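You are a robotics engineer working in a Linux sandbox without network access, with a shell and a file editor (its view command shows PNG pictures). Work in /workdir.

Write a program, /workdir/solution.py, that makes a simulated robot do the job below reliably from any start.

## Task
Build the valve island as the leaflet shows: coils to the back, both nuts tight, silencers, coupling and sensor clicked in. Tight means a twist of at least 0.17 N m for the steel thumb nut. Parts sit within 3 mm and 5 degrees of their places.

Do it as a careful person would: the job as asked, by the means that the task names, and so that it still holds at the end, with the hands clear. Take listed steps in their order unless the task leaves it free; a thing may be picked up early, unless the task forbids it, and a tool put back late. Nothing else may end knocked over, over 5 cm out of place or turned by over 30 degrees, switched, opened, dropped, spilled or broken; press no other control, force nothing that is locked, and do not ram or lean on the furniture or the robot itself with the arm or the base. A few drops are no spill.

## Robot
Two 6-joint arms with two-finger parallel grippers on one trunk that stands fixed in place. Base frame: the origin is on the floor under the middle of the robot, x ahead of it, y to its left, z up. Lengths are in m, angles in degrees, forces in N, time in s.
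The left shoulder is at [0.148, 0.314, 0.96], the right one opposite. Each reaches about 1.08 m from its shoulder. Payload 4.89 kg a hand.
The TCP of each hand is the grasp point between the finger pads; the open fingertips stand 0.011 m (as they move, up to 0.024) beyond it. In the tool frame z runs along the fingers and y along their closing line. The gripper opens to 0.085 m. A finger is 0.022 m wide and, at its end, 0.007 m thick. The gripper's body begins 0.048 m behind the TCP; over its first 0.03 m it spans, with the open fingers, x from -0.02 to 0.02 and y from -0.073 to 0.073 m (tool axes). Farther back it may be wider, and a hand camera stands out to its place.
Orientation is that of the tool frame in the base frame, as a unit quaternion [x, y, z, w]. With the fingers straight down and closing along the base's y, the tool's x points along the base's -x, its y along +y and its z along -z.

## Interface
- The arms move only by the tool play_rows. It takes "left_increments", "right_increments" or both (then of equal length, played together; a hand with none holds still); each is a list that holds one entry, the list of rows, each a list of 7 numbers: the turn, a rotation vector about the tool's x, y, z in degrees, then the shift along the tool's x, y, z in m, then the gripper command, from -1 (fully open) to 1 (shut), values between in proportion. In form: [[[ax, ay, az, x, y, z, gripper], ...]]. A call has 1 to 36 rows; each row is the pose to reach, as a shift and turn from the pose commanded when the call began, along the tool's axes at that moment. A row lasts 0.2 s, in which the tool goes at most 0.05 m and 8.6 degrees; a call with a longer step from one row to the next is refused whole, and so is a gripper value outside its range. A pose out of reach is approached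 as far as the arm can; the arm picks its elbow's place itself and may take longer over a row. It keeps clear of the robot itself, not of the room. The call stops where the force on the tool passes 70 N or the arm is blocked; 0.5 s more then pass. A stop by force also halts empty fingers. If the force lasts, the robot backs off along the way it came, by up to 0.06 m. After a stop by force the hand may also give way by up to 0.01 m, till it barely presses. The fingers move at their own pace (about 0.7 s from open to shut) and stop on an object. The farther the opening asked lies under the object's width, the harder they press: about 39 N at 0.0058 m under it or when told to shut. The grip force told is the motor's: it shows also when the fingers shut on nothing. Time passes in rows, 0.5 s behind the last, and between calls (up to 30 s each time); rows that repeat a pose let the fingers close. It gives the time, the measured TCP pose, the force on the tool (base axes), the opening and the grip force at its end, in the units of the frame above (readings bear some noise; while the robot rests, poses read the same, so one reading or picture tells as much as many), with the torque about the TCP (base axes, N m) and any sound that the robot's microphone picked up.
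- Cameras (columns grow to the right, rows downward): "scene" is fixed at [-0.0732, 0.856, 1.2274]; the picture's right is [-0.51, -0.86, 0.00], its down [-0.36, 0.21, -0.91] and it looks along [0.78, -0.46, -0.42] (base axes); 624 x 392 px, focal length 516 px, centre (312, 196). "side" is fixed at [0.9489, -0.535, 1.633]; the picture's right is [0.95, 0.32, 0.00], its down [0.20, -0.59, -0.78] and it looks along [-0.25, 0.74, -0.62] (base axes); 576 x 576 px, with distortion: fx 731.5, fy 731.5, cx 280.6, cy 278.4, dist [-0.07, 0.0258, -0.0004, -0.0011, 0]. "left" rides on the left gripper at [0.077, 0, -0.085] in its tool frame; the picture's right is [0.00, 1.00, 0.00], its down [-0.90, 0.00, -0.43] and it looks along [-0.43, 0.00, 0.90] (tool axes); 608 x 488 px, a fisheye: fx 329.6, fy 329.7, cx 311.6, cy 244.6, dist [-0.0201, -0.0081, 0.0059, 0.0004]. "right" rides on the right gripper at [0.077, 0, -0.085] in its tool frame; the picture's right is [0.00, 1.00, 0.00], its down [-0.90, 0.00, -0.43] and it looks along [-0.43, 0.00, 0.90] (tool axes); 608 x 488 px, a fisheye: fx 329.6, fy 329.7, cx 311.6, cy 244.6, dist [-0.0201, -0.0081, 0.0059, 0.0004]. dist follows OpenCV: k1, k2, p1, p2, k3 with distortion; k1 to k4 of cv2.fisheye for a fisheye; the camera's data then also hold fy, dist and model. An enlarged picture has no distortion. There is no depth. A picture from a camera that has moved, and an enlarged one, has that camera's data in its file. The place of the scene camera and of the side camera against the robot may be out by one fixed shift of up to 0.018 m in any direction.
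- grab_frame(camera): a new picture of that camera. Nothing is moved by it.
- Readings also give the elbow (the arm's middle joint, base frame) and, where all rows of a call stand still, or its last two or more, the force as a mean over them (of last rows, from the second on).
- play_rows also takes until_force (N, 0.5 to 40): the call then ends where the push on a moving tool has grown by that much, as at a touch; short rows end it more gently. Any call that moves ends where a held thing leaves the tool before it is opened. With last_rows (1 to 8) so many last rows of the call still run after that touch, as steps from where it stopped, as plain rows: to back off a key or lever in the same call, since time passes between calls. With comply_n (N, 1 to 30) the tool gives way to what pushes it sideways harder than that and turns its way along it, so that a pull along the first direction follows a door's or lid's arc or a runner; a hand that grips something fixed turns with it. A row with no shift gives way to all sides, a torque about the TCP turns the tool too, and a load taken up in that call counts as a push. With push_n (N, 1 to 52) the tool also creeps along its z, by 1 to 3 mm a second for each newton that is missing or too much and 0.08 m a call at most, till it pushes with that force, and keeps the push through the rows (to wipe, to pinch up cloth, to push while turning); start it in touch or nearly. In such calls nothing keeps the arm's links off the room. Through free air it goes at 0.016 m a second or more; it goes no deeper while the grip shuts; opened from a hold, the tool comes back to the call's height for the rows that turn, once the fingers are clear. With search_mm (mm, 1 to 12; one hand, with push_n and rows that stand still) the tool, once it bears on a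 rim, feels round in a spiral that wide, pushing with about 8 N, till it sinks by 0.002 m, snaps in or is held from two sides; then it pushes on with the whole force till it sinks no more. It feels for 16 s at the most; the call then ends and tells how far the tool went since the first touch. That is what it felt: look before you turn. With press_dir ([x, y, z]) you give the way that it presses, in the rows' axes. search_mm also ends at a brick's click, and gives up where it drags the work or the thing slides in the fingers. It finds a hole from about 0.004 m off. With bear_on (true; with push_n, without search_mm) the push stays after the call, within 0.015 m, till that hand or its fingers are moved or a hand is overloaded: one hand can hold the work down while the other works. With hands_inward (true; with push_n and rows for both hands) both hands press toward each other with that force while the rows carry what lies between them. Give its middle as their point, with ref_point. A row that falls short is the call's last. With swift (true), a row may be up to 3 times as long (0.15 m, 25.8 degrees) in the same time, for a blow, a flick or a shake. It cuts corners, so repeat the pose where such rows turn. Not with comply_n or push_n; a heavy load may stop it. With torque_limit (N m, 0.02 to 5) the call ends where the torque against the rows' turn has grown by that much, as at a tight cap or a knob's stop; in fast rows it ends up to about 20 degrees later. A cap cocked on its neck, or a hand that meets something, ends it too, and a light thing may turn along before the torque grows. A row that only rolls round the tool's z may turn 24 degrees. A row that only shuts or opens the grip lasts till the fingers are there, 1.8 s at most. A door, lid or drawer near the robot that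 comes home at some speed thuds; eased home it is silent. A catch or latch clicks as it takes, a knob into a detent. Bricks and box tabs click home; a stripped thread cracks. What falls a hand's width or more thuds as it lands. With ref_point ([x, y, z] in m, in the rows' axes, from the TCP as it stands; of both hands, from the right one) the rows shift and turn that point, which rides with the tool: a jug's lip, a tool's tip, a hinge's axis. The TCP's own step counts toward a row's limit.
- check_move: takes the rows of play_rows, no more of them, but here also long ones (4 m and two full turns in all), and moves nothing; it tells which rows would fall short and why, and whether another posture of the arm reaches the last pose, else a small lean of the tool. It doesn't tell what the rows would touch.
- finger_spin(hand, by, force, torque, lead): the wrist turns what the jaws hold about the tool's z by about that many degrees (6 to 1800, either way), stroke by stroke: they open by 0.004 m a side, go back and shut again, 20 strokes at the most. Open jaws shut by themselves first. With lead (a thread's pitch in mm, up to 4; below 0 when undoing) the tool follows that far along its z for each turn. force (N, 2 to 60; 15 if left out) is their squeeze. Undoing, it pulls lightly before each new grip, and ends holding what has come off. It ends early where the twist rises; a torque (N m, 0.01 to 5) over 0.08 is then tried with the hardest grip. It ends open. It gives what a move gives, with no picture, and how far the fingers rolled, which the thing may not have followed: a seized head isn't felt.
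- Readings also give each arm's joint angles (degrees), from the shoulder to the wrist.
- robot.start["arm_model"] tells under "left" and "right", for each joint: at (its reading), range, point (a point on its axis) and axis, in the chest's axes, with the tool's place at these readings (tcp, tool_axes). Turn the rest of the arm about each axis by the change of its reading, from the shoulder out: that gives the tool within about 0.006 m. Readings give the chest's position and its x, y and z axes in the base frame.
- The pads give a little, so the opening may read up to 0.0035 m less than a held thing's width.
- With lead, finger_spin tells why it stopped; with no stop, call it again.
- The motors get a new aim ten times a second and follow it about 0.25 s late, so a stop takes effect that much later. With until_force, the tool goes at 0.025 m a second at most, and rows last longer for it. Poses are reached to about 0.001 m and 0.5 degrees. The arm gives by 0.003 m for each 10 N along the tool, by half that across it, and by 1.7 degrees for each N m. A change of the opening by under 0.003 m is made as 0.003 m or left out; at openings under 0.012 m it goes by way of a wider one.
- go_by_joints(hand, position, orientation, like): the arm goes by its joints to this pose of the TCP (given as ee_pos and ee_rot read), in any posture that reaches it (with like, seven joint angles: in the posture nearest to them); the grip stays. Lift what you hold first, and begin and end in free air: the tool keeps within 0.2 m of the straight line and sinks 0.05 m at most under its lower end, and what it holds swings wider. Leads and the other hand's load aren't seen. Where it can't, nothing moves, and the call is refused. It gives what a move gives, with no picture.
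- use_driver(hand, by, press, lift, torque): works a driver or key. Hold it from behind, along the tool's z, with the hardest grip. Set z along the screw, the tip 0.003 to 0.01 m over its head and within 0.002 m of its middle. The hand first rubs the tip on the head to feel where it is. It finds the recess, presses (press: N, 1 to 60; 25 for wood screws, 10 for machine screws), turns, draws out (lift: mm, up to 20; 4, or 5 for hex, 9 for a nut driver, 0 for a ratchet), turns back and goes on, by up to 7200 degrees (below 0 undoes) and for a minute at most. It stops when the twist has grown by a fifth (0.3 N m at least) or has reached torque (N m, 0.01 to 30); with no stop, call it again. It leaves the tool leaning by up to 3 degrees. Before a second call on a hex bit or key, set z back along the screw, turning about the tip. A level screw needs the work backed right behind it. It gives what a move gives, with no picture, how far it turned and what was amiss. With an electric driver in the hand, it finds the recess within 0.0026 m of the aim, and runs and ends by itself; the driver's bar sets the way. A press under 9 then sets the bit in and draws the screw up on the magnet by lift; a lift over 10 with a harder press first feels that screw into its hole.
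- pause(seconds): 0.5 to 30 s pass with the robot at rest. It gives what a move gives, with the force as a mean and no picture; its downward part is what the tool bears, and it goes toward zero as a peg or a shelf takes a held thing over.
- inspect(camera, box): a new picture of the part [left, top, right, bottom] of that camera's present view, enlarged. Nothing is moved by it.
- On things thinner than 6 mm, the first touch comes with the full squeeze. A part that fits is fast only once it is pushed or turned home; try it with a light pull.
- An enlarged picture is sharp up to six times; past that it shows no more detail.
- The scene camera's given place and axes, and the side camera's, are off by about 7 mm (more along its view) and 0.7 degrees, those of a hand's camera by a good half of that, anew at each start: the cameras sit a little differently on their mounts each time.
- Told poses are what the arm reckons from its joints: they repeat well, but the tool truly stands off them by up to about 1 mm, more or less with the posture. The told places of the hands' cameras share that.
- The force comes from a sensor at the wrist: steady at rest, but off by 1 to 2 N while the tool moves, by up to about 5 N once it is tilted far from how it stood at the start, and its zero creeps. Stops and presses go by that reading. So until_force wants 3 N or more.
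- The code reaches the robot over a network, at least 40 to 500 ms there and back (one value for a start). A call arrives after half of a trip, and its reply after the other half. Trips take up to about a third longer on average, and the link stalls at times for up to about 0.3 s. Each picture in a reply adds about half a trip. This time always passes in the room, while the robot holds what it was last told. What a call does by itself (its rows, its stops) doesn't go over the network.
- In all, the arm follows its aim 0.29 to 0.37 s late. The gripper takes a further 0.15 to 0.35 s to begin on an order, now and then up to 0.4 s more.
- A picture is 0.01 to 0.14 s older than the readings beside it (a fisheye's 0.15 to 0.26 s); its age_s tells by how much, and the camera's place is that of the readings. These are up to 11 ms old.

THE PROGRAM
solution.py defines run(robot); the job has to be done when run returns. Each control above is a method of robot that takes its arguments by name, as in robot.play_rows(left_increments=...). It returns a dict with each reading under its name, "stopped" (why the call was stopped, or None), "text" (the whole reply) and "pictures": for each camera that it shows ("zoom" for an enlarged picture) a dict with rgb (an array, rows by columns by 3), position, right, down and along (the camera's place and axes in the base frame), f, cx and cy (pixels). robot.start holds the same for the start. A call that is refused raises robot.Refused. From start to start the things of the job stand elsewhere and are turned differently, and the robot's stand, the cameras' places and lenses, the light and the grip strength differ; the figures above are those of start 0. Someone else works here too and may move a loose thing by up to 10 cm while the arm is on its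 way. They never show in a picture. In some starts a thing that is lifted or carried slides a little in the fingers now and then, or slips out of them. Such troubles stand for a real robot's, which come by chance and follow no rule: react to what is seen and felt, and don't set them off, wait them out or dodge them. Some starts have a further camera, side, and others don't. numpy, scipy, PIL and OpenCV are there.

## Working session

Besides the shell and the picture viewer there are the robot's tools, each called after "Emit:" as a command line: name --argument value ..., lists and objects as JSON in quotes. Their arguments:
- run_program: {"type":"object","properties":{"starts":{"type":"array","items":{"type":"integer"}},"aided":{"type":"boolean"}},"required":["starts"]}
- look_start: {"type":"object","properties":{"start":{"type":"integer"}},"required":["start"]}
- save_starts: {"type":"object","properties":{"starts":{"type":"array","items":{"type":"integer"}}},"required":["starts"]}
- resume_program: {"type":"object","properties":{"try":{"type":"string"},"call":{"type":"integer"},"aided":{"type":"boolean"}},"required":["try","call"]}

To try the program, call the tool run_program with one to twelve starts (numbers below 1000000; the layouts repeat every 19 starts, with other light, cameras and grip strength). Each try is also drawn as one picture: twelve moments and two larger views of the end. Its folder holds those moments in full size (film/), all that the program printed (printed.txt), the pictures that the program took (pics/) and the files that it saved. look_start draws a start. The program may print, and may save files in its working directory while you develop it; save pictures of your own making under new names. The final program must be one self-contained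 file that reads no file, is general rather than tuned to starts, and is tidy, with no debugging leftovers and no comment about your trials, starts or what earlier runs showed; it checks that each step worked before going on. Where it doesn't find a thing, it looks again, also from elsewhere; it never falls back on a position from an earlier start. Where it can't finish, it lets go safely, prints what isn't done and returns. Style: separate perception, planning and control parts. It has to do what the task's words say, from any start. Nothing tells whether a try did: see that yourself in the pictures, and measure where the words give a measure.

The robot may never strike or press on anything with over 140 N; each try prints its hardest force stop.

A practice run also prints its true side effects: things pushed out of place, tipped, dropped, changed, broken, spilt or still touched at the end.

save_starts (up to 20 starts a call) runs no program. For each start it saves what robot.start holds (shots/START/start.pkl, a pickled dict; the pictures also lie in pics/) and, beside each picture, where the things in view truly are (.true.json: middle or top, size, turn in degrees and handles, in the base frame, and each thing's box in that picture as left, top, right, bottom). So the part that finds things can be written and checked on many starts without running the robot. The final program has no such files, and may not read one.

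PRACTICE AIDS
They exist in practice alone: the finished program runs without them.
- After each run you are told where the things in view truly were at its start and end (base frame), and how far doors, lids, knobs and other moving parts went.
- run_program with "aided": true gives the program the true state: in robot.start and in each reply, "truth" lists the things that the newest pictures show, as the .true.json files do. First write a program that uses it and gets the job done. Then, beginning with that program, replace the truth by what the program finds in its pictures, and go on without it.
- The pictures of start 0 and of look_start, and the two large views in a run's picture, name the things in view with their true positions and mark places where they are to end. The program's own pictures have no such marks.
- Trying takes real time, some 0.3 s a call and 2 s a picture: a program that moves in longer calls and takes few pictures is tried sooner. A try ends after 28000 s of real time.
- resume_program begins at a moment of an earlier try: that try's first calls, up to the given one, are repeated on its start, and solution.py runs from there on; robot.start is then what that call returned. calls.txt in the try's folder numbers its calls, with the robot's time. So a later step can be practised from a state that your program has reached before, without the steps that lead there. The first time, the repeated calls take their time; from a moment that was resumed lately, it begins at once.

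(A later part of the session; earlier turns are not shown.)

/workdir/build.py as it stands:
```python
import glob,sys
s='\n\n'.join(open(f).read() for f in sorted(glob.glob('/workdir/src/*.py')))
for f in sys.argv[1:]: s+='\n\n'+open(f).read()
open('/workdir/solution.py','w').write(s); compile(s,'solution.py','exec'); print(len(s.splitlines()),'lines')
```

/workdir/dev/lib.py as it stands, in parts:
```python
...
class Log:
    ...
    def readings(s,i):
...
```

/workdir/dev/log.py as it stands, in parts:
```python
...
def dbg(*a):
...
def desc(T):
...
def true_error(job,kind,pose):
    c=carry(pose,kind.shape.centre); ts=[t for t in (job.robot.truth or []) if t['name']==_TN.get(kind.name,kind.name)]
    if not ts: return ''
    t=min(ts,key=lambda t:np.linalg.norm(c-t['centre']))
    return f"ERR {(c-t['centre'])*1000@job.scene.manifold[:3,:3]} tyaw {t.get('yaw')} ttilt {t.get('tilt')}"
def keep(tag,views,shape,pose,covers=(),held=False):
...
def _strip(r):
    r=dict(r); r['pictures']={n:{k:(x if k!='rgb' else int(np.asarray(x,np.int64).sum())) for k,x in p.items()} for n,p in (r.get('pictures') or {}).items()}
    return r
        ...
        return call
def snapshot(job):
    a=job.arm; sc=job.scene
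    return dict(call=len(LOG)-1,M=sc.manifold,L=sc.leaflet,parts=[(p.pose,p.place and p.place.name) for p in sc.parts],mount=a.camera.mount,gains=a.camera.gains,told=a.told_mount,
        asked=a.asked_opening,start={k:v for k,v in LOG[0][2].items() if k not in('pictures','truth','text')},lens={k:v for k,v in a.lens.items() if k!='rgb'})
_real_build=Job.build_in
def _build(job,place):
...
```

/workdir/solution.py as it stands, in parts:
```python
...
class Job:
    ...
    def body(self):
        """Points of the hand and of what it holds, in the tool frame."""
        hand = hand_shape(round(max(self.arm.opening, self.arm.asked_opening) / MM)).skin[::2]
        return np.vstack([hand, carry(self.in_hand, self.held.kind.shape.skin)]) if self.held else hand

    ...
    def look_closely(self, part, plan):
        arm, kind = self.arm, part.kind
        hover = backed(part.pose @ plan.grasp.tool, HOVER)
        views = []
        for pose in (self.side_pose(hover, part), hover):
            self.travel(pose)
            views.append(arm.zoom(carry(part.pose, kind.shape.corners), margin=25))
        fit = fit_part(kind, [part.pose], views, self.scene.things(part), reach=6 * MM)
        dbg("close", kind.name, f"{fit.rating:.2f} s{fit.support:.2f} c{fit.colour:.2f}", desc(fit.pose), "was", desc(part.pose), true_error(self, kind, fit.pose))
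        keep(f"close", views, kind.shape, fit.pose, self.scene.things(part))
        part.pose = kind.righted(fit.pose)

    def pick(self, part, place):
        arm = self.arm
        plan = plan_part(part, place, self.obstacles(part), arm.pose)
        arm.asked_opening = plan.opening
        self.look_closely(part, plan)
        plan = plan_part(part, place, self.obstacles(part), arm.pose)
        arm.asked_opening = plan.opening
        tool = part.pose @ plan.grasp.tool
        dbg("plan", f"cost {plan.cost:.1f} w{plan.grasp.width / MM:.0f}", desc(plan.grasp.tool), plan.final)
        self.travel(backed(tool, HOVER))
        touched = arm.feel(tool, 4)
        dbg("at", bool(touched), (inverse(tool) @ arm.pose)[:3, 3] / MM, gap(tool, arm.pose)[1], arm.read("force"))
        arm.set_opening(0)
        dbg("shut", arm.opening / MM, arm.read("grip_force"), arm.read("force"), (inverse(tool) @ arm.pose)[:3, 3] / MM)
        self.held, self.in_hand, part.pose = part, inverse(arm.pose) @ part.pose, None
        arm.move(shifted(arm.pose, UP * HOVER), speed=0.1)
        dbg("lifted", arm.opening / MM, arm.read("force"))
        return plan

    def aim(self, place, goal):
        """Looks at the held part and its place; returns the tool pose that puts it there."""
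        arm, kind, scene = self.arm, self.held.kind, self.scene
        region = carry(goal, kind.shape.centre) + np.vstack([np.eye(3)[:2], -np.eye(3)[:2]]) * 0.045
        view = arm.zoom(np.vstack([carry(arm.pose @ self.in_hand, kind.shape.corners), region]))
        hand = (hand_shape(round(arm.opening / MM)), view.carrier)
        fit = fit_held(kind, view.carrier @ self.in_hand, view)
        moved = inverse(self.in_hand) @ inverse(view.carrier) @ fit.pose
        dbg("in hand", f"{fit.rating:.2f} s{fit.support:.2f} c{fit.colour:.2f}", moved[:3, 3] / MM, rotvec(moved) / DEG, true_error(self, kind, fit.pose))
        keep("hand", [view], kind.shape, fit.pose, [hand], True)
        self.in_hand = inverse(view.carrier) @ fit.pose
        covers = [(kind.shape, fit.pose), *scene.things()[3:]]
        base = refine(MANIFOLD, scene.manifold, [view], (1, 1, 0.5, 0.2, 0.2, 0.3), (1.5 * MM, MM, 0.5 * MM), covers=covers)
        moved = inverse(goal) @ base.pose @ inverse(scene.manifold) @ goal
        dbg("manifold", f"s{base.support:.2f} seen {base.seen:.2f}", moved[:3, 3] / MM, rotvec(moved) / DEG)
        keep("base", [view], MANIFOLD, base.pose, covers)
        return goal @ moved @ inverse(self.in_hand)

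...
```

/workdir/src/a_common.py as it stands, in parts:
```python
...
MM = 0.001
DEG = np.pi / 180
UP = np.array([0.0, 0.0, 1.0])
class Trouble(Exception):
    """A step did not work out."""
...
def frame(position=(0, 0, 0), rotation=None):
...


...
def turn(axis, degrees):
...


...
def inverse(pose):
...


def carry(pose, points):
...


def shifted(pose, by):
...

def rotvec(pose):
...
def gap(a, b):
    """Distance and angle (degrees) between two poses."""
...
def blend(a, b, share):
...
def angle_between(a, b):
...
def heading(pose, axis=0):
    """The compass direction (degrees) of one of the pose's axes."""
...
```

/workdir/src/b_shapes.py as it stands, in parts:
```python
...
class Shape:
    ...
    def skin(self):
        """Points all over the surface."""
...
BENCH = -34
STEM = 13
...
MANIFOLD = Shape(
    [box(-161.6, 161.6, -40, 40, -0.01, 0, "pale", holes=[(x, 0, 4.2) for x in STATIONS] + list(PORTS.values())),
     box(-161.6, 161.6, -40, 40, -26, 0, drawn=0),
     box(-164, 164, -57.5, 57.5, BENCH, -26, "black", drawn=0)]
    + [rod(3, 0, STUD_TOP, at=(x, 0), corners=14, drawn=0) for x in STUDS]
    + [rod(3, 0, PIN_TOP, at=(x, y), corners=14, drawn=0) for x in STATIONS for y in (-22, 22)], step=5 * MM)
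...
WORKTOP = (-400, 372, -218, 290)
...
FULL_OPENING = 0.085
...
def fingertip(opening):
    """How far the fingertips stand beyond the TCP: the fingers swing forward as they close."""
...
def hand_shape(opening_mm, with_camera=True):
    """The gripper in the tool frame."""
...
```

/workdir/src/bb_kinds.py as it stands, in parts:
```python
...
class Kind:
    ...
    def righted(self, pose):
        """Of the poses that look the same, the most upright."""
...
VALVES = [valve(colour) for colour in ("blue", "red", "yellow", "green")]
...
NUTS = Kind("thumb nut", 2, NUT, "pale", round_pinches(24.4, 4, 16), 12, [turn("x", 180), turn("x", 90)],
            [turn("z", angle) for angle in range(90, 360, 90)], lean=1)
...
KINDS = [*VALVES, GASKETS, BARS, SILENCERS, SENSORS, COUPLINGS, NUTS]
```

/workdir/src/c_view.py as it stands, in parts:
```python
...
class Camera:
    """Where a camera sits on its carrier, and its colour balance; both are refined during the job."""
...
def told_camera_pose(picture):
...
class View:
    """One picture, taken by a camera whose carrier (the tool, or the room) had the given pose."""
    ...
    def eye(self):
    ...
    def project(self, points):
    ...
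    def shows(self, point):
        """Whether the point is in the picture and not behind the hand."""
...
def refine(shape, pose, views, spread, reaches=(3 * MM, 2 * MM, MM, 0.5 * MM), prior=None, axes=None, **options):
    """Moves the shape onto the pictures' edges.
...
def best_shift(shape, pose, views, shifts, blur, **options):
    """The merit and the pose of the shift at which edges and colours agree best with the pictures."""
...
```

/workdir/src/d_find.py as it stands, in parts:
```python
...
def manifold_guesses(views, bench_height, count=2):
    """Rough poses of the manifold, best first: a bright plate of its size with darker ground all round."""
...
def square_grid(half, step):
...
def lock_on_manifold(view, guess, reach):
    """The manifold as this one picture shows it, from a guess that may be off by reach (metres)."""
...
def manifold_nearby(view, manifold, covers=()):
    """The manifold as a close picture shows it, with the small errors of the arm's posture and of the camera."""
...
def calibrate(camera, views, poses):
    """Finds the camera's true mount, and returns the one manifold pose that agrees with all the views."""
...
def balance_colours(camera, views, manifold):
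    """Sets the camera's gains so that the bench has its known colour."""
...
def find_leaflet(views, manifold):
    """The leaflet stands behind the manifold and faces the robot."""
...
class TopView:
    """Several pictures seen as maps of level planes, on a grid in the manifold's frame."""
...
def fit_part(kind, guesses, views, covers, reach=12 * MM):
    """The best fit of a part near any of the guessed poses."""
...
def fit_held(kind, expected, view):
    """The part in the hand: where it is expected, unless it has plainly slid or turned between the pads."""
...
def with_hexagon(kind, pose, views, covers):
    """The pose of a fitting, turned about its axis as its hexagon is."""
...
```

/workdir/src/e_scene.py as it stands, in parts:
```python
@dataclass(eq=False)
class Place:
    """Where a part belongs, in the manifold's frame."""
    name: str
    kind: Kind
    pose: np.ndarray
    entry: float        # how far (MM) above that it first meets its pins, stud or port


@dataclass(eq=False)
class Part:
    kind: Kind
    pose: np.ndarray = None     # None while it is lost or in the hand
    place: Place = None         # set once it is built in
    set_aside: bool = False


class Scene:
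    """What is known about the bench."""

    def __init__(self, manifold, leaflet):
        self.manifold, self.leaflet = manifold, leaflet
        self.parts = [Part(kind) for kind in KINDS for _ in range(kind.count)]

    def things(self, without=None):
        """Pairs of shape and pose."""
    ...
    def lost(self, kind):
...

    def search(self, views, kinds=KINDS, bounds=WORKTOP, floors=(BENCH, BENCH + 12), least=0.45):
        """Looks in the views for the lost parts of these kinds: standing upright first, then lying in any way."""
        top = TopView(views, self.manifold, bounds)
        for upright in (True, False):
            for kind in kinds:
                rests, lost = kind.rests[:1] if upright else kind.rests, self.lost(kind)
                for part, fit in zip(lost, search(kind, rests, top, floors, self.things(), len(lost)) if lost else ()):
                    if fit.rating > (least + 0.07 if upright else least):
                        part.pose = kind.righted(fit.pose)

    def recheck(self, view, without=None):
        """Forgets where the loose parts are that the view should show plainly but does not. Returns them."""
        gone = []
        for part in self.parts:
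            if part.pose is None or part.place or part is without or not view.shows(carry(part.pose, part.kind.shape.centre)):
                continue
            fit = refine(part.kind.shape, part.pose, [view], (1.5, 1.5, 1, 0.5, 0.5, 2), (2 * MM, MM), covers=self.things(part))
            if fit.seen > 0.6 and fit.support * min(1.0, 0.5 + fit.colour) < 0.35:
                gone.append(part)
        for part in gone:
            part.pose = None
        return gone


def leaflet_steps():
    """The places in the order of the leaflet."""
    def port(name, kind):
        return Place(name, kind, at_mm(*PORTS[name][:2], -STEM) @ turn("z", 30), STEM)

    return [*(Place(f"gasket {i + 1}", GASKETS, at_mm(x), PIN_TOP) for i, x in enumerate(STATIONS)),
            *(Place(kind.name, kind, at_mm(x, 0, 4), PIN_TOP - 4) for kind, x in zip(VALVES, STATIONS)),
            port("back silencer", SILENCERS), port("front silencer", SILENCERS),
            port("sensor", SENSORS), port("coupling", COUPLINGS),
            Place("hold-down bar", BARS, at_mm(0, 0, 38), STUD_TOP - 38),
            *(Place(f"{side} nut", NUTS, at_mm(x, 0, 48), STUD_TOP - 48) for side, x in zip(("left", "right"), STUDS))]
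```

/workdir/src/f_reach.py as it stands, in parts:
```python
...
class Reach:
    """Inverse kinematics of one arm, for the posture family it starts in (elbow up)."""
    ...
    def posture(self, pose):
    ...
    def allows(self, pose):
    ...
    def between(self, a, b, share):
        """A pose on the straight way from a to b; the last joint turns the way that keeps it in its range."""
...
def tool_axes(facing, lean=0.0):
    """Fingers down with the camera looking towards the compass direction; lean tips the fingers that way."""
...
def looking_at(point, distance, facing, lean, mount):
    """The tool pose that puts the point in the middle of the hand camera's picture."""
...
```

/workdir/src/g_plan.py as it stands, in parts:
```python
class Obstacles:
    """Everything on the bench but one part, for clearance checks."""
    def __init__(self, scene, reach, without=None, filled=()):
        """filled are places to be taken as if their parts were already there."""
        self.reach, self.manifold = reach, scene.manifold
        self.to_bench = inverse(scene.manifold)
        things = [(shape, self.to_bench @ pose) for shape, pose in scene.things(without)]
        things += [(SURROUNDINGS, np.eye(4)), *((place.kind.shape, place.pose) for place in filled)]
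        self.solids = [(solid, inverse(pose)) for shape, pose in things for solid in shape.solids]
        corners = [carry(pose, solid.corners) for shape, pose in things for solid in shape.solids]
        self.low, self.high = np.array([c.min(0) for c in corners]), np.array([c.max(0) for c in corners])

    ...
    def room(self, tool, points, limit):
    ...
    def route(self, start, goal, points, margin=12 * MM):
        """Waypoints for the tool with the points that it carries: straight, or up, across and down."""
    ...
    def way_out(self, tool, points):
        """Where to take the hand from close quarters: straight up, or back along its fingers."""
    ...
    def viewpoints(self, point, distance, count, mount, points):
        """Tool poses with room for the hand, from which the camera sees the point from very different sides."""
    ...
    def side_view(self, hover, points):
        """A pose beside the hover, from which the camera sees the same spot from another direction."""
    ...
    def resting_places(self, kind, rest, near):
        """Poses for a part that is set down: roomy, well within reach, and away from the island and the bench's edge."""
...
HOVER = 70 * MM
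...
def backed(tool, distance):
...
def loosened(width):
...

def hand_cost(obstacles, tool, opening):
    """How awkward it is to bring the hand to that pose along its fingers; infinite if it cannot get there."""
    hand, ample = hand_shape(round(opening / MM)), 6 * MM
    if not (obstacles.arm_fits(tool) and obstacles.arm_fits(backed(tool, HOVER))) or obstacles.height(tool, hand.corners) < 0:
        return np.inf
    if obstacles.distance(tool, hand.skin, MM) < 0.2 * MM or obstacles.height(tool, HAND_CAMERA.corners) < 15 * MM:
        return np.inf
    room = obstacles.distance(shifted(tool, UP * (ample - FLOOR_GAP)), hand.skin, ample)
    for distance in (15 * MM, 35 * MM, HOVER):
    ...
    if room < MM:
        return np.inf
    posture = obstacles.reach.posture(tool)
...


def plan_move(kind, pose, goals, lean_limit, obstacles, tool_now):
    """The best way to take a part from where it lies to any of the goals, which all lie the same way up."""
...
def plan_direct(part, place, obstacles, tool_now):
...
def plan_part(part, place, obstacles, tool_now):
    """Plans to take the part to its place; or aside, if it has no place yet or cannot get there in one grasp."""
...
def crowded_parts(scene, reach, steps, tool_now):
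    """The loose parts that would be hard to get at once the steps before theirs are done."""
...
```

```bash
cd /workdir && cat > src/h_control.py <<'E'
# ======================================================================================
# Control
# ======================================================================================

ROW_SECONDS = 0.2
MAX_ROWS = 36


class Arm:
    """One arm with its gripper and camera."""

    def __init__(self, robot, side):
        self.robot, self.side, self.readings = robot, side, robot.start
        chest = frame(robot.start["chest position"], np.transpose(robot.start["chest axes"]))
        self.reach = Reach(robot.start["arm_model"][side], chest)
        self.asked_opening = FULL_OPENING
        self.commanded, self.confirmations = self.pose, 0
        self.sounds = []
        self.lens = robot.start["pictures"].get(side) or robot.grab_frame(camera=side)["pictures"][side]
        self.told_mount = inverse(self.pose) @ told_camera_pose(self.lens)
        self.camera = Camera(self.told_mount)

    def read(self, name):
        return self.readings[f"{self.side}_{name}"]

    @property
    def pose(self):
        return frame(self.read("ee_pos"), Rotation.from_quat(self.read("ee_rot")).as_matrix())

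    @property
    def opening(self):
        return self.read("opening")

    def view_of(self, picture):
        """The camera's axes are told with more digits than the tool's, so the tool's turn is taken from them."""
        axes = told_camera_pose(picture) @ inverse(self.told_mount)
        return View(picture, self.camera, frame(self.pose[:3, 3], axes[:3, :3]), self.opening)

    def look(self):
        return self.view_of(self.robot.grab_frame(camera=self.side)["pictures"][self.side])

    def zoom(self, points, margin=25):
        """An enlarged picture of the part of the view that holds the points."""
        whole = View(self.lens, self.camera, self.pose)
        uv, size = whole.project(points), np.array(whole.rgb.shape[1::-1])
        half = np.clip(np.ptp(uv, axis=0).max() / 2 + margin, 50, 215)
        middle = np.clip((uv.max(0) + uv.min(0)) / 2, half, size - half)
        corners = [int(round(c)) for c in (*(middle - half), *(middle + half))]
        return self.view_of(self.robot.inspect(camera=self.side, box=corners)["pictures"]["zoom"])

    def note(self, reply, commanded=None):
        """Takes in a reply. Without a commanded pose, the arm has chosen by itself where to stop."""
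        self.readings = reply
        self.sounds.append(str(reply.get("heard", "")))
        if commanded is None or reply["stopped"]:
            self.commanded, self.confirmations = self.pose, 0
        else:
            self.commanded = commanded
        return reply["stopped"]

    def play(self, poses, **options):
        """Runs one row for each pose. Returns why the arm stopped early, or None."""
        grip = float(np.clip(1 - 2 * self.asked_opening / FULL_OPENING, -1, 1))
        for first in range(0, len(poses), MAX_ROWS):
            batch = poses[first:first + MAX_ROWS]
            steps = [inverse(self.commanded) @ pose for pose in batch]
            rows = [[*map(float, rotvec(step) / DEG), *map(float, step[:3, 3]), grip] for step in steps]
            reply = self.robot.play_rows(**{f"{self.side}_increments": [rows]}, **options)
            if self.note(reply, None if "push_n" in options else batch[-1]):
                return reply["stopped"]
        return None

    def glide(self, start, goal, speed):
        """Poses, one for each row, that ease from start to goal."""
        distance, angle = gap(start, goal)
        angle = max(angle, abs(self.reach.posture(goal).roll - self.reach.posture(start).roll))
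        count = int(max(distance / (speed * ROW_SECONDS), angle / 7.5)) + 2
        while True:
            steps = np.minimum(np.minimum(np.arange(1, count + 1), np.arange(count, 0, -1)), 2)
            poses = [self.reach.between(start, goal, share) for share in np.cumsum(steps) / steps.sum()]
            gaps = np.array([gap(a, b) for a, b in zip([start] + poses, poses)])
            if gaps[:, 0].max() < 0.048 and gaps[:, 1].max() < 8.4:
                return poses
            count += 1

    def move(self, *goals, speed=0.2):
        """Goes through the goals in free air, on straight lines, and comes to rest."""
        poses = [self.commanded]
        for goal in goals:
            poses += self.glide(poses[-1], goal, speed) + [goal]
        stopped = self.play(poses[1:] + [goals[-1]])
        if stopped:
            raise Trouble(stopped)
        # Each move ends a little off at random, so the commanded pose is known best from several of them.
        self.confirmations = 1 if gap(self.commanded, self.pose)[0] > 1.5 * MM else min(self.confirmations + 1, 6)
        self.commanded = blend(self.commanded, self.pose, 1 / self.confirmations)

    def feel(self, goal, force, gently=12 * MM):
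        """Goes straight to the goal, slowly over the last stretch, and stops at a touch. Tells whether it stopped."""
        length = max(gap(self.commanded, goal)[0], 0.1 * MM)
        left = np.r_[np.arange(length - 5 * MM, gently, -5 * MM), np.arange(min(length, gently) - 1.5 * MM, 0, -1.5 * MM)]
        poses = [blend(goal, self.commanded, rest / length) for rest in left]
        return bool(self.play(poses + [goal] * 2, until_force=force))

    def press_down(self, force, rows=8, **options):
        return self.play([self.commanded] * rows, push_n=force, press_dir=[*map(float, -self.commanded[2, :3])], **options)

    def set_opening(self, opening):
        self.asked_opening = opening
        self.play([self.commanded] * 3)

    def spin(self, turns, torque, pitch):
        """Screws down what lies between the fingers. Returns the turns made and whether the torque was reached."""
        reply = self.robot.finger_spin(hand=self.side, by=max(6.0, 360.0 * turns), torque=torque, lead=pitch / MM)
        stopped = self.note(reply)
        self.asked_opening = self.opening
        return reply.get("fingers rolled", 0) / 360, "rose to the torque" in (stopped or "")
E
cat > src/i_job.py <<'E'
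# ======================================================================================
# The job: getting about and looking
# ======================================================================================

BENCH_HEIGHT = 0.72
PARKING = (0.42, -0.14, 1.14)
FAR_LOOKS = ((0, 0, 0.31), (-90, -15, 0.3), (0, -25, 0.24), (90, -15, 0.3), (0, 22, 0.29))
NEAR_LOOKS = ((-45, -90), (0, 0), (45, 90))
SURVEY_LOOKS = ((-300, -70, -15), (-290, 170, 0), (-100, 120, 0), (100, 120, 0), (290, 170, 0), (300, -70, -15),
                (100, -90, -20), (-100, -90, -20))
ALL_FLOORS = (BENCH, BENCH + 12, 0, 14, 38)


class Station:
    """The working arm, what it holds and what it knows of the bench."""

    def __init__(self, robot):
        self.robot = robot
        self.arm = Arm(robot, "left")
        self.scene = None
        self.held = None        # the part in the hand
        self.in_hand = None     # its pose in the tool frame

    def obstacles(self, without=None):
        return Obstacles(self.scene, self.arm.reach, without)

    def body(self):
        """Points of the hand and of what it holds, in the tool frame."""
        hand = hand_shape(round(max(self.arm.opening, self.arm.asked_opening) / MM)).skin[::2]
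        return np.vstack([hand, carry(self.in_hand, self.held.kind.shape.skin)]) if self.held else hand

    def travel(self, goal):
        self.arm.move(*self.obstacles().route(self.arm.commanded, goal, self.body()))

    def back_out(self, without=None):
        self.arm.move(self.obstacles(without).way_out(self.arm.commanded, self.body()), speed=0.1)

    def get_bearings(self):
        """Finds the manifold, the leaflet and the parts, and learns how the camera sits on the hand."""
        arm = self.arm
        views, poses = self.find_manifold()
        manifold = calibrate(arm.camera, views, poses)
        survey = self.survey(manifold)
        for x, facing in NEAR_LOOKS:
            point = carry(manifold, [x * MM, 0, 0])
            arm.move(looking_at(point, 0.18, heading(manifold, 1) + facing, 0, arm.camera.mount))
            views.append(arm.zoom(point + square_grid(0.06, 0.06)))
        manifold = calibrate(arm.camera, views, [manifold] * 5 + [manifold_nearby(view, manifold).pose for view in views[5:]])
        dbg("manifold", desc(manifold), (inverse(arm.told_mount) @ arm.camera.mount)[:3, 3] / MM)
        balance_colours(arm.camera, survey, manifold)
        self.scene = Scene(manifold, find_leaflet(survey, manifold).pose)
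        self.scene.search(survey)

    def find_manifold(self):
        """Views of the manifold from several sides, and its pose in each of them."""
        arm, other = self.arm, Arm(self.robot, "right")
        overview = [{"left": arm, "right": other}[name].view_of(picture) if name in ("left", "right")
                    else View(picture, Camera(told_camera_pose(picture)), np.eye(4))
                    for name, picture in self.robot.start["pictures"].items()]
        other.move(frame(PARKING, other.pose[:3, :3]))
        for _ in range(3):
            for guess in manifold_guesses(overview, BENCH_HEIGHT):
                views, poses = [], []
                for facing, lean, distance in FAR_LOOKS:
                    pose = looking_at(guess[:3, 3], distance, heading(guess, 1) + facing, lean, arm.camera.mount)
                    if not arm.reach.allows(pose):
                        break
                    arm.move(pose)
                    views.append(arm.zoom(carry(guess, MANIFOLD.solids[0].corners)))
                    fit = lock_on_manifold(views[-1], guess, 20 * MM if poses else 30 * MM)
                    dbg("lock", f"{fit.support:.2f}")
                    if not poses and fit.support < 0.5:
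                        overview.append(arm.look())
                        break
                    poses.append(fit.pose)
                    guess = frame(poses[0][:3, 3]) @ turn("z", heading(poses[0]))
                else:
                    return views, poses
        raise Trouble("the manifold was not found")

    def survey(self, manifold, facing=0):
        """Wide views that cover the whole worktop."""
        arm, views = self.arm, []
        for x, y, lean in SURVEY_LOOKS:
            point = carry(manifold, np.array([x, y, BENCH]) * MM)
            poses = (looking_at(point, 0.31, heading(manifold, 1) + facing, lean + more, arm.camera.mount) for more in range(0, 40, 5))
            if self.scene:
                poses = (pose for pose in poses if self.obstacles().room(pose, self.body(), 15 * MM) >= 15 * MM)
            pose = next(filter(arm.reach.allows, poses), None)
            if pose is not None:
                (self.travel if self.scene else arm.move)(pose)
                views.append(arm.look())
        return views

    def look_round(self, point):
        """Looks at the surroundings of a point from several sides, and finds the lost parts that lie there."""
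        views = []
        for pose in self.obstacles().viewpoints(point, 0.24, 4, self.arm.camera.mount, self.body()):
            self.travel(pose)
            views.append(self.arm.look())
        for view in views[:1]:
            self.scene.recheck(view)
        x, y, _ = carry(inverse(self.scene.manifold), point) / MM
        if views:
            self.scene.search(views, bounds=(x - 160, x + 160, y - 160, y + 160), floors=ALL_FLOORS)

    def find(self, kind):
        """Makes sure that a loose part of the kind is known: looks where one was last, then everywhere."""
        scene = self.scene
        for part in scene.lost(kind):
            if part.last_seen is not None and not scene.loose(kind):
                self.look_round(part.last_seen)
        for facing in (0, -50, 50):
            if not scene.loose(kind):
                scene.search(self.survey(scene.manifold, facing), floors=ALL_FLOORS)
        if not scene.loose(kind):
            raise Trouble(f"no loose {kind.name} was found")

    def look_closely(self, part, hover):
        """Measures a part's pose from beside the hover and from the hover itself."""
        arm, kind, views = self.arm, part.kind, []
        for pose in (self.obstacles().side_view(hover, self.body()), hover):
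            self.travel(pose)
            views.append(arm.zoom(carry(part.pose, kind.shape.corners)))
        fit = self.scene.measure(part, views)
        dbg("close", kind.name, f"{fit.rating:.2f} s{fit.support:.2f} c{fit.colour:.2f}", desc(fit.pose), "moved", (fit.pose - part.pose)[:3, 3] / MM, true_error(self, kind, fit.pose))
        keep("close", views, kind.shape, fit.pose, self.scene.things(part))
        if fit.rating < 0.55:
            part.lose()
            raise Trouble(f"the {kind.name} is not where it was seen")
        part.pose = fit.pose


# ======================================================================================
# The job: handling the parts
# ======================================================================================

TOUCH_FORCE = 4
SEAT_FORCE = 6
CLICK_FORCE = 32
NUT_TORQUE = 0.25
PITCH = 1 * MM


class Fitter(Station):
    """Takes the parts and builds them in."""

    def pick(self, part, place):
        """Takes a part up, held so that it can go to its place or else be set aside. Returns the plan."""
        arm = self.arm
        plan = plan_part(part, place, self.obstacles(part), arm.pose)
        for _ in range(2):
            arm.asked_opening = plan.opening
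            self.look_closely(part, backed(plan.tool, HOVER))
            plan = plan_part(part, place, self.obstacles(part), arm.pose)
            if gap(arm.pose, backed(plan.tool, HOVER))[0] < 0.04:
                break
        dbg("plan", f"cost {plan.cost:.1f} w{plan.grasp.width / MM:.0f} lean {angle_between(plan.tool[:3, 2], -UP):.0f}", plan.grasp.tool[:3, 3] / MM, plan.final)
        arm.asked_opening = plan.opening
        self.travel(backed(plan.tool, HOVER))
        if arm.feel(plan.tool, TOUCH_FORCE) and gap(arm.pose, plan.tool)[0] > 2 * MM:
            dbg("blocked", (inverse(plan.tool) @ arm.pose)[:3, 3] / MM)
            self.give_up(part, f"something is in the way of the fingers at the {part.kind.name}")
        arm.set_opening(0)
        dbg("shut", f"{arm.opening / MM:.1f}", arm.read("grip_force"), arm.read("force"), (inverse(plan.tool) @ arm.pose)[:3, 3] / MM)
        if not -3.5 * MM < arm.opening - plan.grasp.width < 2.5 * MM:
            arm.set_opening(plan.opening)
            self.give_up(part, f"the fingers did not close on the {part.kind.name} as planned")
        self.held, self.in_hand, self.width = part, inverse(plan.grasp.tool), arm.opening
        part.lose()
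        clear = self.obstacles().way_out(arm.commanded, self.body())
        if arm.feel(blend(arm.commanded, clear, 0.3), 3 * TOUCH_FORCE, gently=0) and self.grips():
            self.release()
            self.give_up(part, f"the {part.kind.name} is caught on something")
        self.check_grip()
        arm.move(clear, speed=0.1)
        return plan

    def give_up(self, part, why):
        self.back_out(part)
        part.lose()
        raise Trouble(why)

    def grips(self):
        return self.held is not None and self.arm.opening > self.width - 3.5 * MM

    def check_grip(self):
        if not self.grips():
            raise Trouble(f"the {self.held.kind.name} slipped out of the fingers")

    def release(self):
        """Opens the fingers a little. The part is taken to lie where it was held."""
        part, self.held = self.held, None
        part.pose = self.arm.pose @ self.in_hand
        self.arm.set_opening(loosened(self.width))
        return part

    def look_at_held(self, also=()):
        """Measures how the part lies in the hand. Returns the view, which also shows the given points."""
        arm, kind = self.arm, self.held.kind
        view = arm.zoom(np.vstack([carry(arm.pose @ self.in_hand, kind.shape.corners), *also]), margin=15)
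        fit = fit_held(kind, view.carrier @ self.in_hand, view)
        moved = inverse(view.carrier) @ fit.pose @ inverse(self.in_hand)
        dbg("in hand", f"{fit.rating:.2f} s{fit.support:.2f} c{fit.colour:.2f}", (inverse(view.carrier) @ fit.pose - self.in_hand)[:3, 3] / MM, rotvec(moved) / DEG, true_error(self, kind, fit.pose))
        keep("hand", [view], kind.shape, fit.pose, [(view.hand, view.carrier)], True)
        if fit.rating > 0.35:
            self.in_hand = inverse(view.carrier) @ fit.pose
        return view

    def bring_over(self, goal, height):
        """Brings the held part to that height over the goal and looks at it. Returns the last view."""
        region = carry(goal, self.held.kind.shape.centre) + square_grid(0.04, 0.04) @ goal[:3, :3].T
        for extra in (0.03, 0, 0):
            tool = goal @ inverse(self.in_hand)
            if hand_cost(self.obstacles(), tool, loosened(self.width), lenient=True) == np.inf:
                raise Trouble(f"the {self.held.kind.name} has slid too far in the fingers")
            if extra:
                self.travel(shifted(tool, UP * (height + extra)))
            self.arm.move(shifted(tool, UP * height), speed=0.1)
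            self.check_grip()
            view = self.look_at_held([region])
            distance, angle = gap(tool, goal @ inverse(self.in_hand))
            if distance < 4 * MM and angle < 4:
                break
        return view

    def set_down(self, goal):
        """Sets the held part down on the bench."""
        self.bring_over(goal, 0.03)
        tool = goal @ inverse(self.in_hand)
        self.arm.move(shifted(tool, UP * 0.012), speed=0.1)
        self.arm.feel(shifted(tool, -UP * 2 * MM), TOUCH_FORCE)
        self.check_grip()
        part = self.release()
        part.set_aside = True
        self.back_out(part)

    def insert(self, place, goal):
        """Lowers the held part onto its pins or stud, or into its port, until it bears."""
        arm, scene = self.arm, self.scene
        for attempt in range(3):
            view = self.bring_over(goal, (place.entry + 12) * MM)
            covers = [(view.hand, view.carrier), (place.kind.shape, view.carrier @ self.in_hand), *scene.things()[3:]]
            base = manifold_nearby(view, scene.manifold, covers)
            dbg("manifold", f"s{base.support:.2f} seen {base.seen:.2f}", (base.pose @ inverse(scene.manifold) @ goal - goal)[:3, 3] @ view.carrier[:3, :3] / MM)
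            keep("base", [view], MANIFOLD, base.pose, covers)
            tool = base.pose @ inverse(scene.manifold) @ goal @ inverse(self.in_hand)
            tool = shifted(tool, spoil(place, attempt))
            arm.move(shifted(tool, UP * (place.entry + 5) * MM), speed=0.1)
            arm.feel(shifted(tool, -UP * 2.5 * MM), SEAT_FORCE, gently=0.04)
            self.check_grip()
            dbg("down", (arm.pose - tool)[:3, 3] / MM, arm.read("force"))
            if (arm.pose - tool)[2, 3] > place.slack * MM:
                arm.press_down(10, search_mm=3)
                self.check_grip()
                dbg("searched", (arm.pose - tool)[:3, 3] / MM, arm.read("force"))
            if (arm.pose - tool)[2, 3] < place.slack * MM:
                return
            arm.feel(shifted(arm.commanded, UP * (place.entry + 12) * MM), 3 * TOUCH_FORCE, gently=0)
        raise Trouble(f"the {place.name} does not go in")

    def click_in(self, part):
        """Presses on top of a fitting with the shut fingers until it snaps home."""
        arm = self.arm
        top = carry(part.pose, UP * part.kind.shape.corners[:, 2].max())
        tool = plan_touch(top - UP * 0, self.obstacles(part), arm.pose)
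        arm.asked_opening = 0
        self.travel(shifted(tool, UP * 0.03))
        arm.feel(shifted(tool, -UP * 3 * MM), TOUCH_FORCE)
        dbg("top", (arm.pose - tool)[:3, 3] / MM)
        for force in (CLICK_FORCE, CLICK_FORCE + 10):
            if "snap" not in arm.sounds:
                arm.press_down(force)
                dbg("pressed", (arm.pose - tool)[:3, 3] / MM, arm.read("force"))
        arm.move(shifted(arm.commanded, UP * 0.02), speed=0.1)
        arm.asked_opening = loosened(2 * part.kind.shape.radius)
        arm.move(shifted(tool, UP * 0.05), speed=0.1)

    def check_placed(self, part, place):
        """Looks whether the part sits in its place."""
        view = self.arm.zoom(carry(part.pose, part.kind.shape.corners))
        fit = self.scene.measure_placed(part, view)
        off = inverse(part.pose) @ fit.pose
        dbg("placed", f"{fit.rating:.2f}", off[:3, 3] / MM, rotvec(off) / DEG, true_error(self, part.kind, part.pose))
        keep("placed", [view], part.kind.shape, fit.pose, self.scene.things(part))
        if fit.rating < 0.45 or off[2, 3] > place.slack * MM or angle_between(off[:3, 2], UP) > 5:
            part.lose()
            raise Trouble(f"the {place.name} does not sit in its place")
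        part.place = place
        return off[2, 3]

    def put_in(self, place, goal):
        arm, part = self.arm, self.held
        arm.sounds.clear()
        self.insert(place, goal)
        if part.kind is NUTS:
            self.held = None
            dbg("spun", arm.spin(3, NUT_TORQUE, PITCH))
        else:
            self.release()
        part.pose = goal
        self.back_out(part)
        if part.kind.detailed:
            self.click_in(part)
        part.gap = self.check_placed(part, place)

    def tighten(self, nuts):
        """Runs the nuts down by turns, since one alone would lever the bar up at its other end."""
        arm, in_a_row = self.arm, 0
        nut, other = sorted(nuts, key=lambda nut: -nut.gap)
        for _ in range(16):
            pose = shifted(nut.pose, UP * max(nut.gap, 0))
            tool = plan_move(NUTS, pose, [pose], NUTS.lean, self.obstacles(nut), arm.pose).tool
            arm.asked_opening = NUTS.pinches[0].width + 12 * MM
            self.travel(backed(tool, 0.03))
            if arm.feel(tool, TOUCH_FORCE) and gap(arm.pose, tool)[0] > 3 * MM:
                raise Trouble(f"the fingers cannot get round the {nut.place.name}")
            turns, tight = arm.spin(max((nut.gap - min(other.gap - PITCH / 2, 1.5 * PITCH)) / PITCH, 1), NUT_TORQUE, PITCH)
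            nut.gap -= turns * PITCH
            dbg("spun", nut.place.name, turns, tight, f"gap {nut.gap / MM:.2f}", (arm.pose - tool)[:3, 3] / MM)
            in_a_row = in_a_row + 1 if tight else 0
            self.back_out(nut)
            if in_a_row >= 3 and turns < 0.15:
                return
            nut, other = other, nut
        raise Trouble("the nuts do not come tight")

    def let_go(self):
        """After trouble: sets down what is still held, and takes the hand up out of the way."""
        arm, part = self.arm, self.held
        if part and not self.grips():
            self.held, part.last_seen = None, carry(arm.pose @ self.in_hand, part.kind.shape.centre)
        if self.obstacles().room(arm.commanded, self.body(), 15 * MM) < 15 * MM:
            arm.feel(self.obstacles().way_out(arm.commanded, self.body()), 3 * TOUCH_FORCE, gently=0)
        if self.held:
            self.set_down(plan_rest(part.kind, self.in_hand, self.width, self.obstacles(), arm.pose))

    def build_in(self, place):
        """Does one step of the leaflet, and tries again after trouble."""
        for _ in range(8):
            try:
                self.find(place.kind)
                part = easiest(self.scene.loose(place.kind), place, self.scene, self.arm.reach, self.arm.pose)
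                plan = self.pick(part, place)
                if plan.final:
                    return self.put_in(place, plan.goal)
                self.set_down(plan.goal)
            except Trouble as trouble:
                print(f"{place.name}: {trouble}")
                dbg("TROUBLE", trouble)
                self.let_go()
        raise Trouble(f"the {place.name} could not be built in")

    def make_room(self, steps):
        """Sets aside the parts that lie where the valves would keep the hand from them."""
        for part in list(crowded_parts(self.scene, self.arm.reach, steps, self.arm.pose)):
            for _ in range(3):
                try:
                    if part.pose is None:
                        self.look_round(part.last_seen)
                    if part.pose is not None:
                        self.set_down(self.pick(part, None).goal)
                    break
                except Trouble as trouble:
                    print(f"making room: {trouble}")
                    dbg("TROUBLE", trouble)
                    self.let_go()


def run(robot):
    fitter, steps = Fitter(robot), leaflet_steps()
    fitter.get_bearings()
    for place in steps:
        if place.kind is VALVES[0]:
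            fitter.make_room(steps)
        fitter.build_in(place)
    fitter.tighten([part for part in fitter.scene.parts if part.kind is NUTS])
E
python3 - <<'E'
p='/workdir/src/e_scene.py'; s=open(p).read()
a=s.index("@dataclass(eq=False)\nclass Place"); b=s.index("class Scene")
s='''@dataclass(eq=False)
class Place:
    """Where a part belongs, in the manifold's frame."""
    name: str
    kind: Kind
    pose: np.ndarray
    entry: float        # how far (MM) above that it first meets its pins, stud or port
    slack: float = 2.5  # how far (MM) above that it may come to bear when it is lowered


@dataclass(eq=False)
class Part:
    kind: Kind
    pose: np.ndarray = None         # None while it is lost or in the hand
    place: Place = None             # set once it is built in
    last_seen: np.ndarray = None
    set_aside: bool = False
    gap: float = 0.0                # how far it stands above its seat

    def lose(self):
        if self.pose is not None:
            self.pose, self.last_seen = None, carry(self.pose, self.kind.shape.centre)


'''+s[b:]
s=s.replace('''    def search(self, views, kinds=KINDS, bounds=WORKTOP, floors=(BENCH, BENCH + 12), least=0.45):
        """Looks in the views for the lost parts of these kinds: standing upright first, then lying in any way."""''','''    def loose(self, kind):
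        return [part for part in self.parts if part.kind is kind and part.pose is not None and not part.place]

    def search(self, views, bounds=WORKTOP, floors=(BENCH, BENCH + 12), least=0.45):
        """Looks in the views for the lost parts: standing upright first, then lying in any way."""''').replace("for kind in kinds:","for kind in KINDS:")
s=s.replace('''                        part.pose = kind.righted(fit.pose)
''','''                        part.pose = kind.righted(fit.pose)
                    dbg("search", kind.name, upright, f"{fit.rating:.2f}", desc(inverse(self.manifold) @ fit.pose)) if fit.rating < 0.6 or len(floors) > 2 else None
''')
a=s.index("    def recheck("); b=s.index("def leaflet_steps")
s=s[:a]+'''    def recheck(self, view):
        """Gives up the loose parts that the view should show plainly but does not."""
        for part in self.parts:
            if part.pose is not None and not part.place and view.shows(carry(part.pose, part.kind.shape.centre)):
                fit = fit_part(part.kind, [part.pose], [view], self.things(part), reach=4 * MM)
                if fit.seen > 0.7 and fit.rating < 0.3:
                    dbg("recheck lost", part.kind.name, fit.rating)
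                    part.lose()

    def measure(self, part, views):
        """The fit of a part in close views. If it is a poor one, the part may lie another way up."""
        kind, others = part.kind, self.things(part)
        fits = [fit_part(kind, [part.pose], views, others, reach=6 * MM)]
        if fits[0].rating < 0.7:
            placed = carry(inverse(self.manifold) @ part.pose, kind.shape.corners) / MM
            (x0, y0, floor), (x1, y1, _) = placed.min(0) - [30, 30, 0], placed.max(0) + 30
            fits += search(kind, kind.rests, TopView(views, self.manifold, (x0, x1, y0, y1)), [floor], others, 1)
        fit = max(fits, key=lambda fit: fit.rating)
        fit.pose = kind.righted(with_hexagon(kind, fit.pose, views, others) if kind.detailed else fit.pose)
        return fit

    def measure_placed(self, part, view):
        """The fit of a part that its pins, stud or port keep from going sideways."""
        others, shifts = self.things(part), np.outer(np.arange(-2, 16, 0.5), UP * MM)
        _, start = best_shift(part.kind.shape, part.pose, [view], shifts, 0.7 * MM, covers=others)
        return refine(part.kind.shape, start, [view], (0.4, 0.4, 3, 3, 3, 1), (1.5 * MM, MM, 0.5 * MM), covers=others)


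'''+s[b:]
s=s.replace('''@ turn("z", 30), STEM)''','''@ turn("z", 30), STEM, 6)''').replace("STUD_TOP - 48) for side","STUD_TOP - 48, 9) for side")
open(p,'w').write(s)

p='/workdir/src/g_plan.py'; s=open(p).read()
s=s.replace('''def hand_cost(obstacles, tool, opening):
    """How awkward it is to bring the hand to that pose along its fingers; infinite if it cannot get there."""
''','''def hand_cost(obstacles, tool, opening, lenient=False):
    """How awkward it is to bring the hand to that pose along its fingers; infinite if it cannot get there."""
    tool = shifted(tool, UP * 2 * MM * lenient)
''')
s+='''

def easiest(parts, place, scene, reach, tool_now):
    """Of several like parts, the one that goes to the place most easily."""
    def cost(part):
        plan = plan_direct(part, place, Obstacles(scene, reach, part), tool_now)
        return plan.cost if plan else np.inf

    return min(parts, key=cost) if len(parts) > 1 else parts[0]


def plan_touch(point, obstacles, tool_now):
    """The tool pose in which the shut fingers stand upright on the point."""
    tools = [shifted(tool_axes(facing), point + UP * fingertip(0)) for facing in range(0, 360, 15)]
    return min(tools, key=lambda tool: hand_cost(obstacles, tool, 0) + gap(tool_now, tool)[1] / 180)


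def plan_rest(kind, in_hand, width, obstacles, tool_now):
    """A pose in an open spot in which the part can be set down just as it lies in the hand."""
    for rest in sorted(kind.rests, key=lambda rest: (rest @ inverse(in_hand))[2, 2]):
        for goal in obstacles.resting_places(kind, rest, tool_now[:3, 3]):
            if hand_cost(obstacles, goal @ inverse(in_hand), loosened(width), lenient=True) < np.inf:
                return goal
    raise Trouble(f"there is no spot to set the {kind.name} down")
'''
open(p,'w').write(s)
p='/workdir/dev/log.py'; s=open(p).read()
s=s.replace("Job.build_in","Fitter.build_in").replace("def snapshot(job):","def spoil(place,attempt):\n    return np.array(globals().get('SPOIL',[0,0,0]))*MM*(attempt==0)\ndef snapshot(job):")
s=s.replace("job.robot.truth or []","job.robot.truth or []")
open(p,'w').write(s)
E
cd /workdir && echo "SPOIL=[1.6,1.2,0]" > dev/spoil.py && python3 build.py dev/spoil.py dev/log.py
```

```text
1997 lines
```

Emit:
run_program --starts '[3,6]' --aided true

```text
start 3: the program ran to its end; ended at 1351 s after 416 calls; force stops 0; side effects: none; picture: runs/011_start3/film.png
truly, at the start (base frame, m): valve gasket middle [0.494, 0.533, 0.722], turned -51.0 degrees; blue valve middle [0.873, 0.302, 0.74], turned 121.0 degrees; valve gasket middle [0.529, 0.464, 0.725], turned -48.0 degrees; red valve middle [0.476, 0.627, 0.74], turned -114.0 degrees; valve gasket middle [0.586, 0.431, 0.725], turned -44.0 degrees; yellow valve middle [0.717, 0.292, 0.74], turned 84.0 degrees; valve gasket middle [0.626, 0.368, 0.736], turned -45.0 degrees; green valve middle [0.553, 0.347, 0.74], turned 56.0 degrees; hold down bar middle [0.762, 0.586, 0.725], turned -45.0 degrees; steel thumb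 nut middle [0.693, 0.389, 0.728], turned -98.0 degrees; steel thumb nut middle [0.623, 0.291, 0.728], turned 76.0 degrees; exhaust silencer middle [0.775, 0.239, 0.741], turned 108.0 degrees; exhaust silencer middle [0.846, 0.203, 0.741], turned 127.0 degrees; supply coupling middle [0.401, 0.527, 0.739], turned -103.0 degrees; pressure sensor middle [0.822, 0.466, 0.742], turned 14.0 degrees; clamp arm middle [0.308, 0.725, 0.727], turned -45.0 degrees
truly, at the end (base frame, m): valve gasket middle [0.637, 0.556, 0.756], turned 136.0 degrees; blue valve middle [0.643, 0.562, 0.778], turned -45.0 degrees; valve gasket middle [0.701, 0.492, 0.756], turned -45.0 degrees; red valve middle [0.675, 0.53, 0.778], turned -45.0 degrees; valve gasket middle [0.733, 0.461, 0.756], turned -44.0 degrees; yellow valve middle [0.708, 0.499, 0.778], turned -45.0 degrees; valve gasket middle [0.669, 0.524, 0.756], turned -45.0 degrees; green valve middle [0.738, 0.467, 0.778], turned -45.0 degrees; hold down bar middle [0.684, 0.509, 0.797], turned -45.0 degrees; steel thumb nut middle [0.761, 0.431, 0.81], turned 123.0 degrees; steel thumb nut middle [0.608, 0.584, 0.81], turned 150.0 degrees; exhaust silencer middle [0.801, 0.422, 0.763], turned 75.0 degrees; exhaust silencer middle [0.77, 0.391, 0.763], turned 78.0 degrees; supply coupling middle [0.568, 0.593, 0.761], turned -169.0 degrees; pressure sensor middle [0.599, 0.624, 0.764], turned 75.0 degrees; leaflet middle [0.802, 0.705, 0.863], turned -43.0 degrees
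red valve: the red valve does not sit in its place
green valve: the green valve does not sit in its place
green valve: the green valve does not sit in its place

start 6: the program ran to its end; ended at 1216 s after 413 calls; force stops 0; side effects: none; picture: runs/011_start6/film.png
truly, at the start (base frame, m): valve gasket middle [0.503, 0.467, 0.735], turned -48.0 degrees; blue valve middle [0.803, 0.313, 0.74], turned 168.0 degrees; valve gasket middle [0.537, 0.424, 0.735], turned -47.0 degrees; red valve middle [0.493, 0.626, 0.74], turned -15.0 degrees; valve gasket middle [0.601, 0.416, 0.736], turned -44.0 degrees; yellow valve middle [0.689, 0.31, 0.74], turned 69.0 degrees; valve gasket middle [0.626, 0.368, 0.736], turned -45.0 degrees; green valve middle [0.383, 0.565, 0.74], turned 56.0 degrees; hold down bar middle [0.708, 0.623, 0.725], turned -44.0 degrees; steel thumb nut middle [0.703, 0.382, 0.728], turned 24.0 degrees; steel thumb nut middle [0.791, 0.196, 0.728], turned -179.0 degrees; exhaust silencer middle [0.879, 0.378, 0.741], turned 165.0 degrees; exhaust silencer middle [0.909, 0.313, 0.741], turned 29.0 degrees; supply coupling middle [0.48, 0.724, 0.73], turned 129.0 degrees; pressure sensor middle [0.442, 0.509, 0.742], turned -81.0 degrees; clamp arm middle [0.308, 0.725, 0.727], turned -45.0 degrees
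truly, at the end (base frame, m): valve gasket middle [0.732, 0.461, 0.756], turned -45.0 degrees; blue valve middle [0.644, 0.562, 0.778], turned -45.0 degrees; valve gasket middle [0.7, 0.491, 0.756], turned -45.0 degrees; red valve middle [0.675, 0.53, 0.778], turned -45.0 degrees; valve gasket middle [0.637, 0.555, 0.756], turned 135.0 degrees; yellow valve middle [0.708, 0.499, 0.778], turned -45.0 degrees; valve gasket middle [0.669, 0.524, 0.756], turned -45.0 degrees; green valve middle [0.739, 0.467, 0.778], turned -45.0 degrees; hold down bar middle [0.685, 0.507, 0.797], turned -45.0 degrees; steel thumb nut middle [0.761, 0.431, 0.81], turned -112.0 degrees; steel thumb nut middle [0.608, 0.584, 0.809], turned 109.0 degrees; exhaust silencer middle [0.801, 0.422, 0.763], turned 135.0 degrees; exhaust silencer middle [0.77, 0.391, 0.763], turned 16.0 degrees; supply coupling middle [0.568, 0.593, 0.761], turned 129.0 degrees; pressure sensor middle [0.599, 0.624, 0.764], turned 14.0 degrees; leaflet middle [0.849, 0.669, 0.863], turned -44.0 degrees
coupling: the coupling does not go in
```

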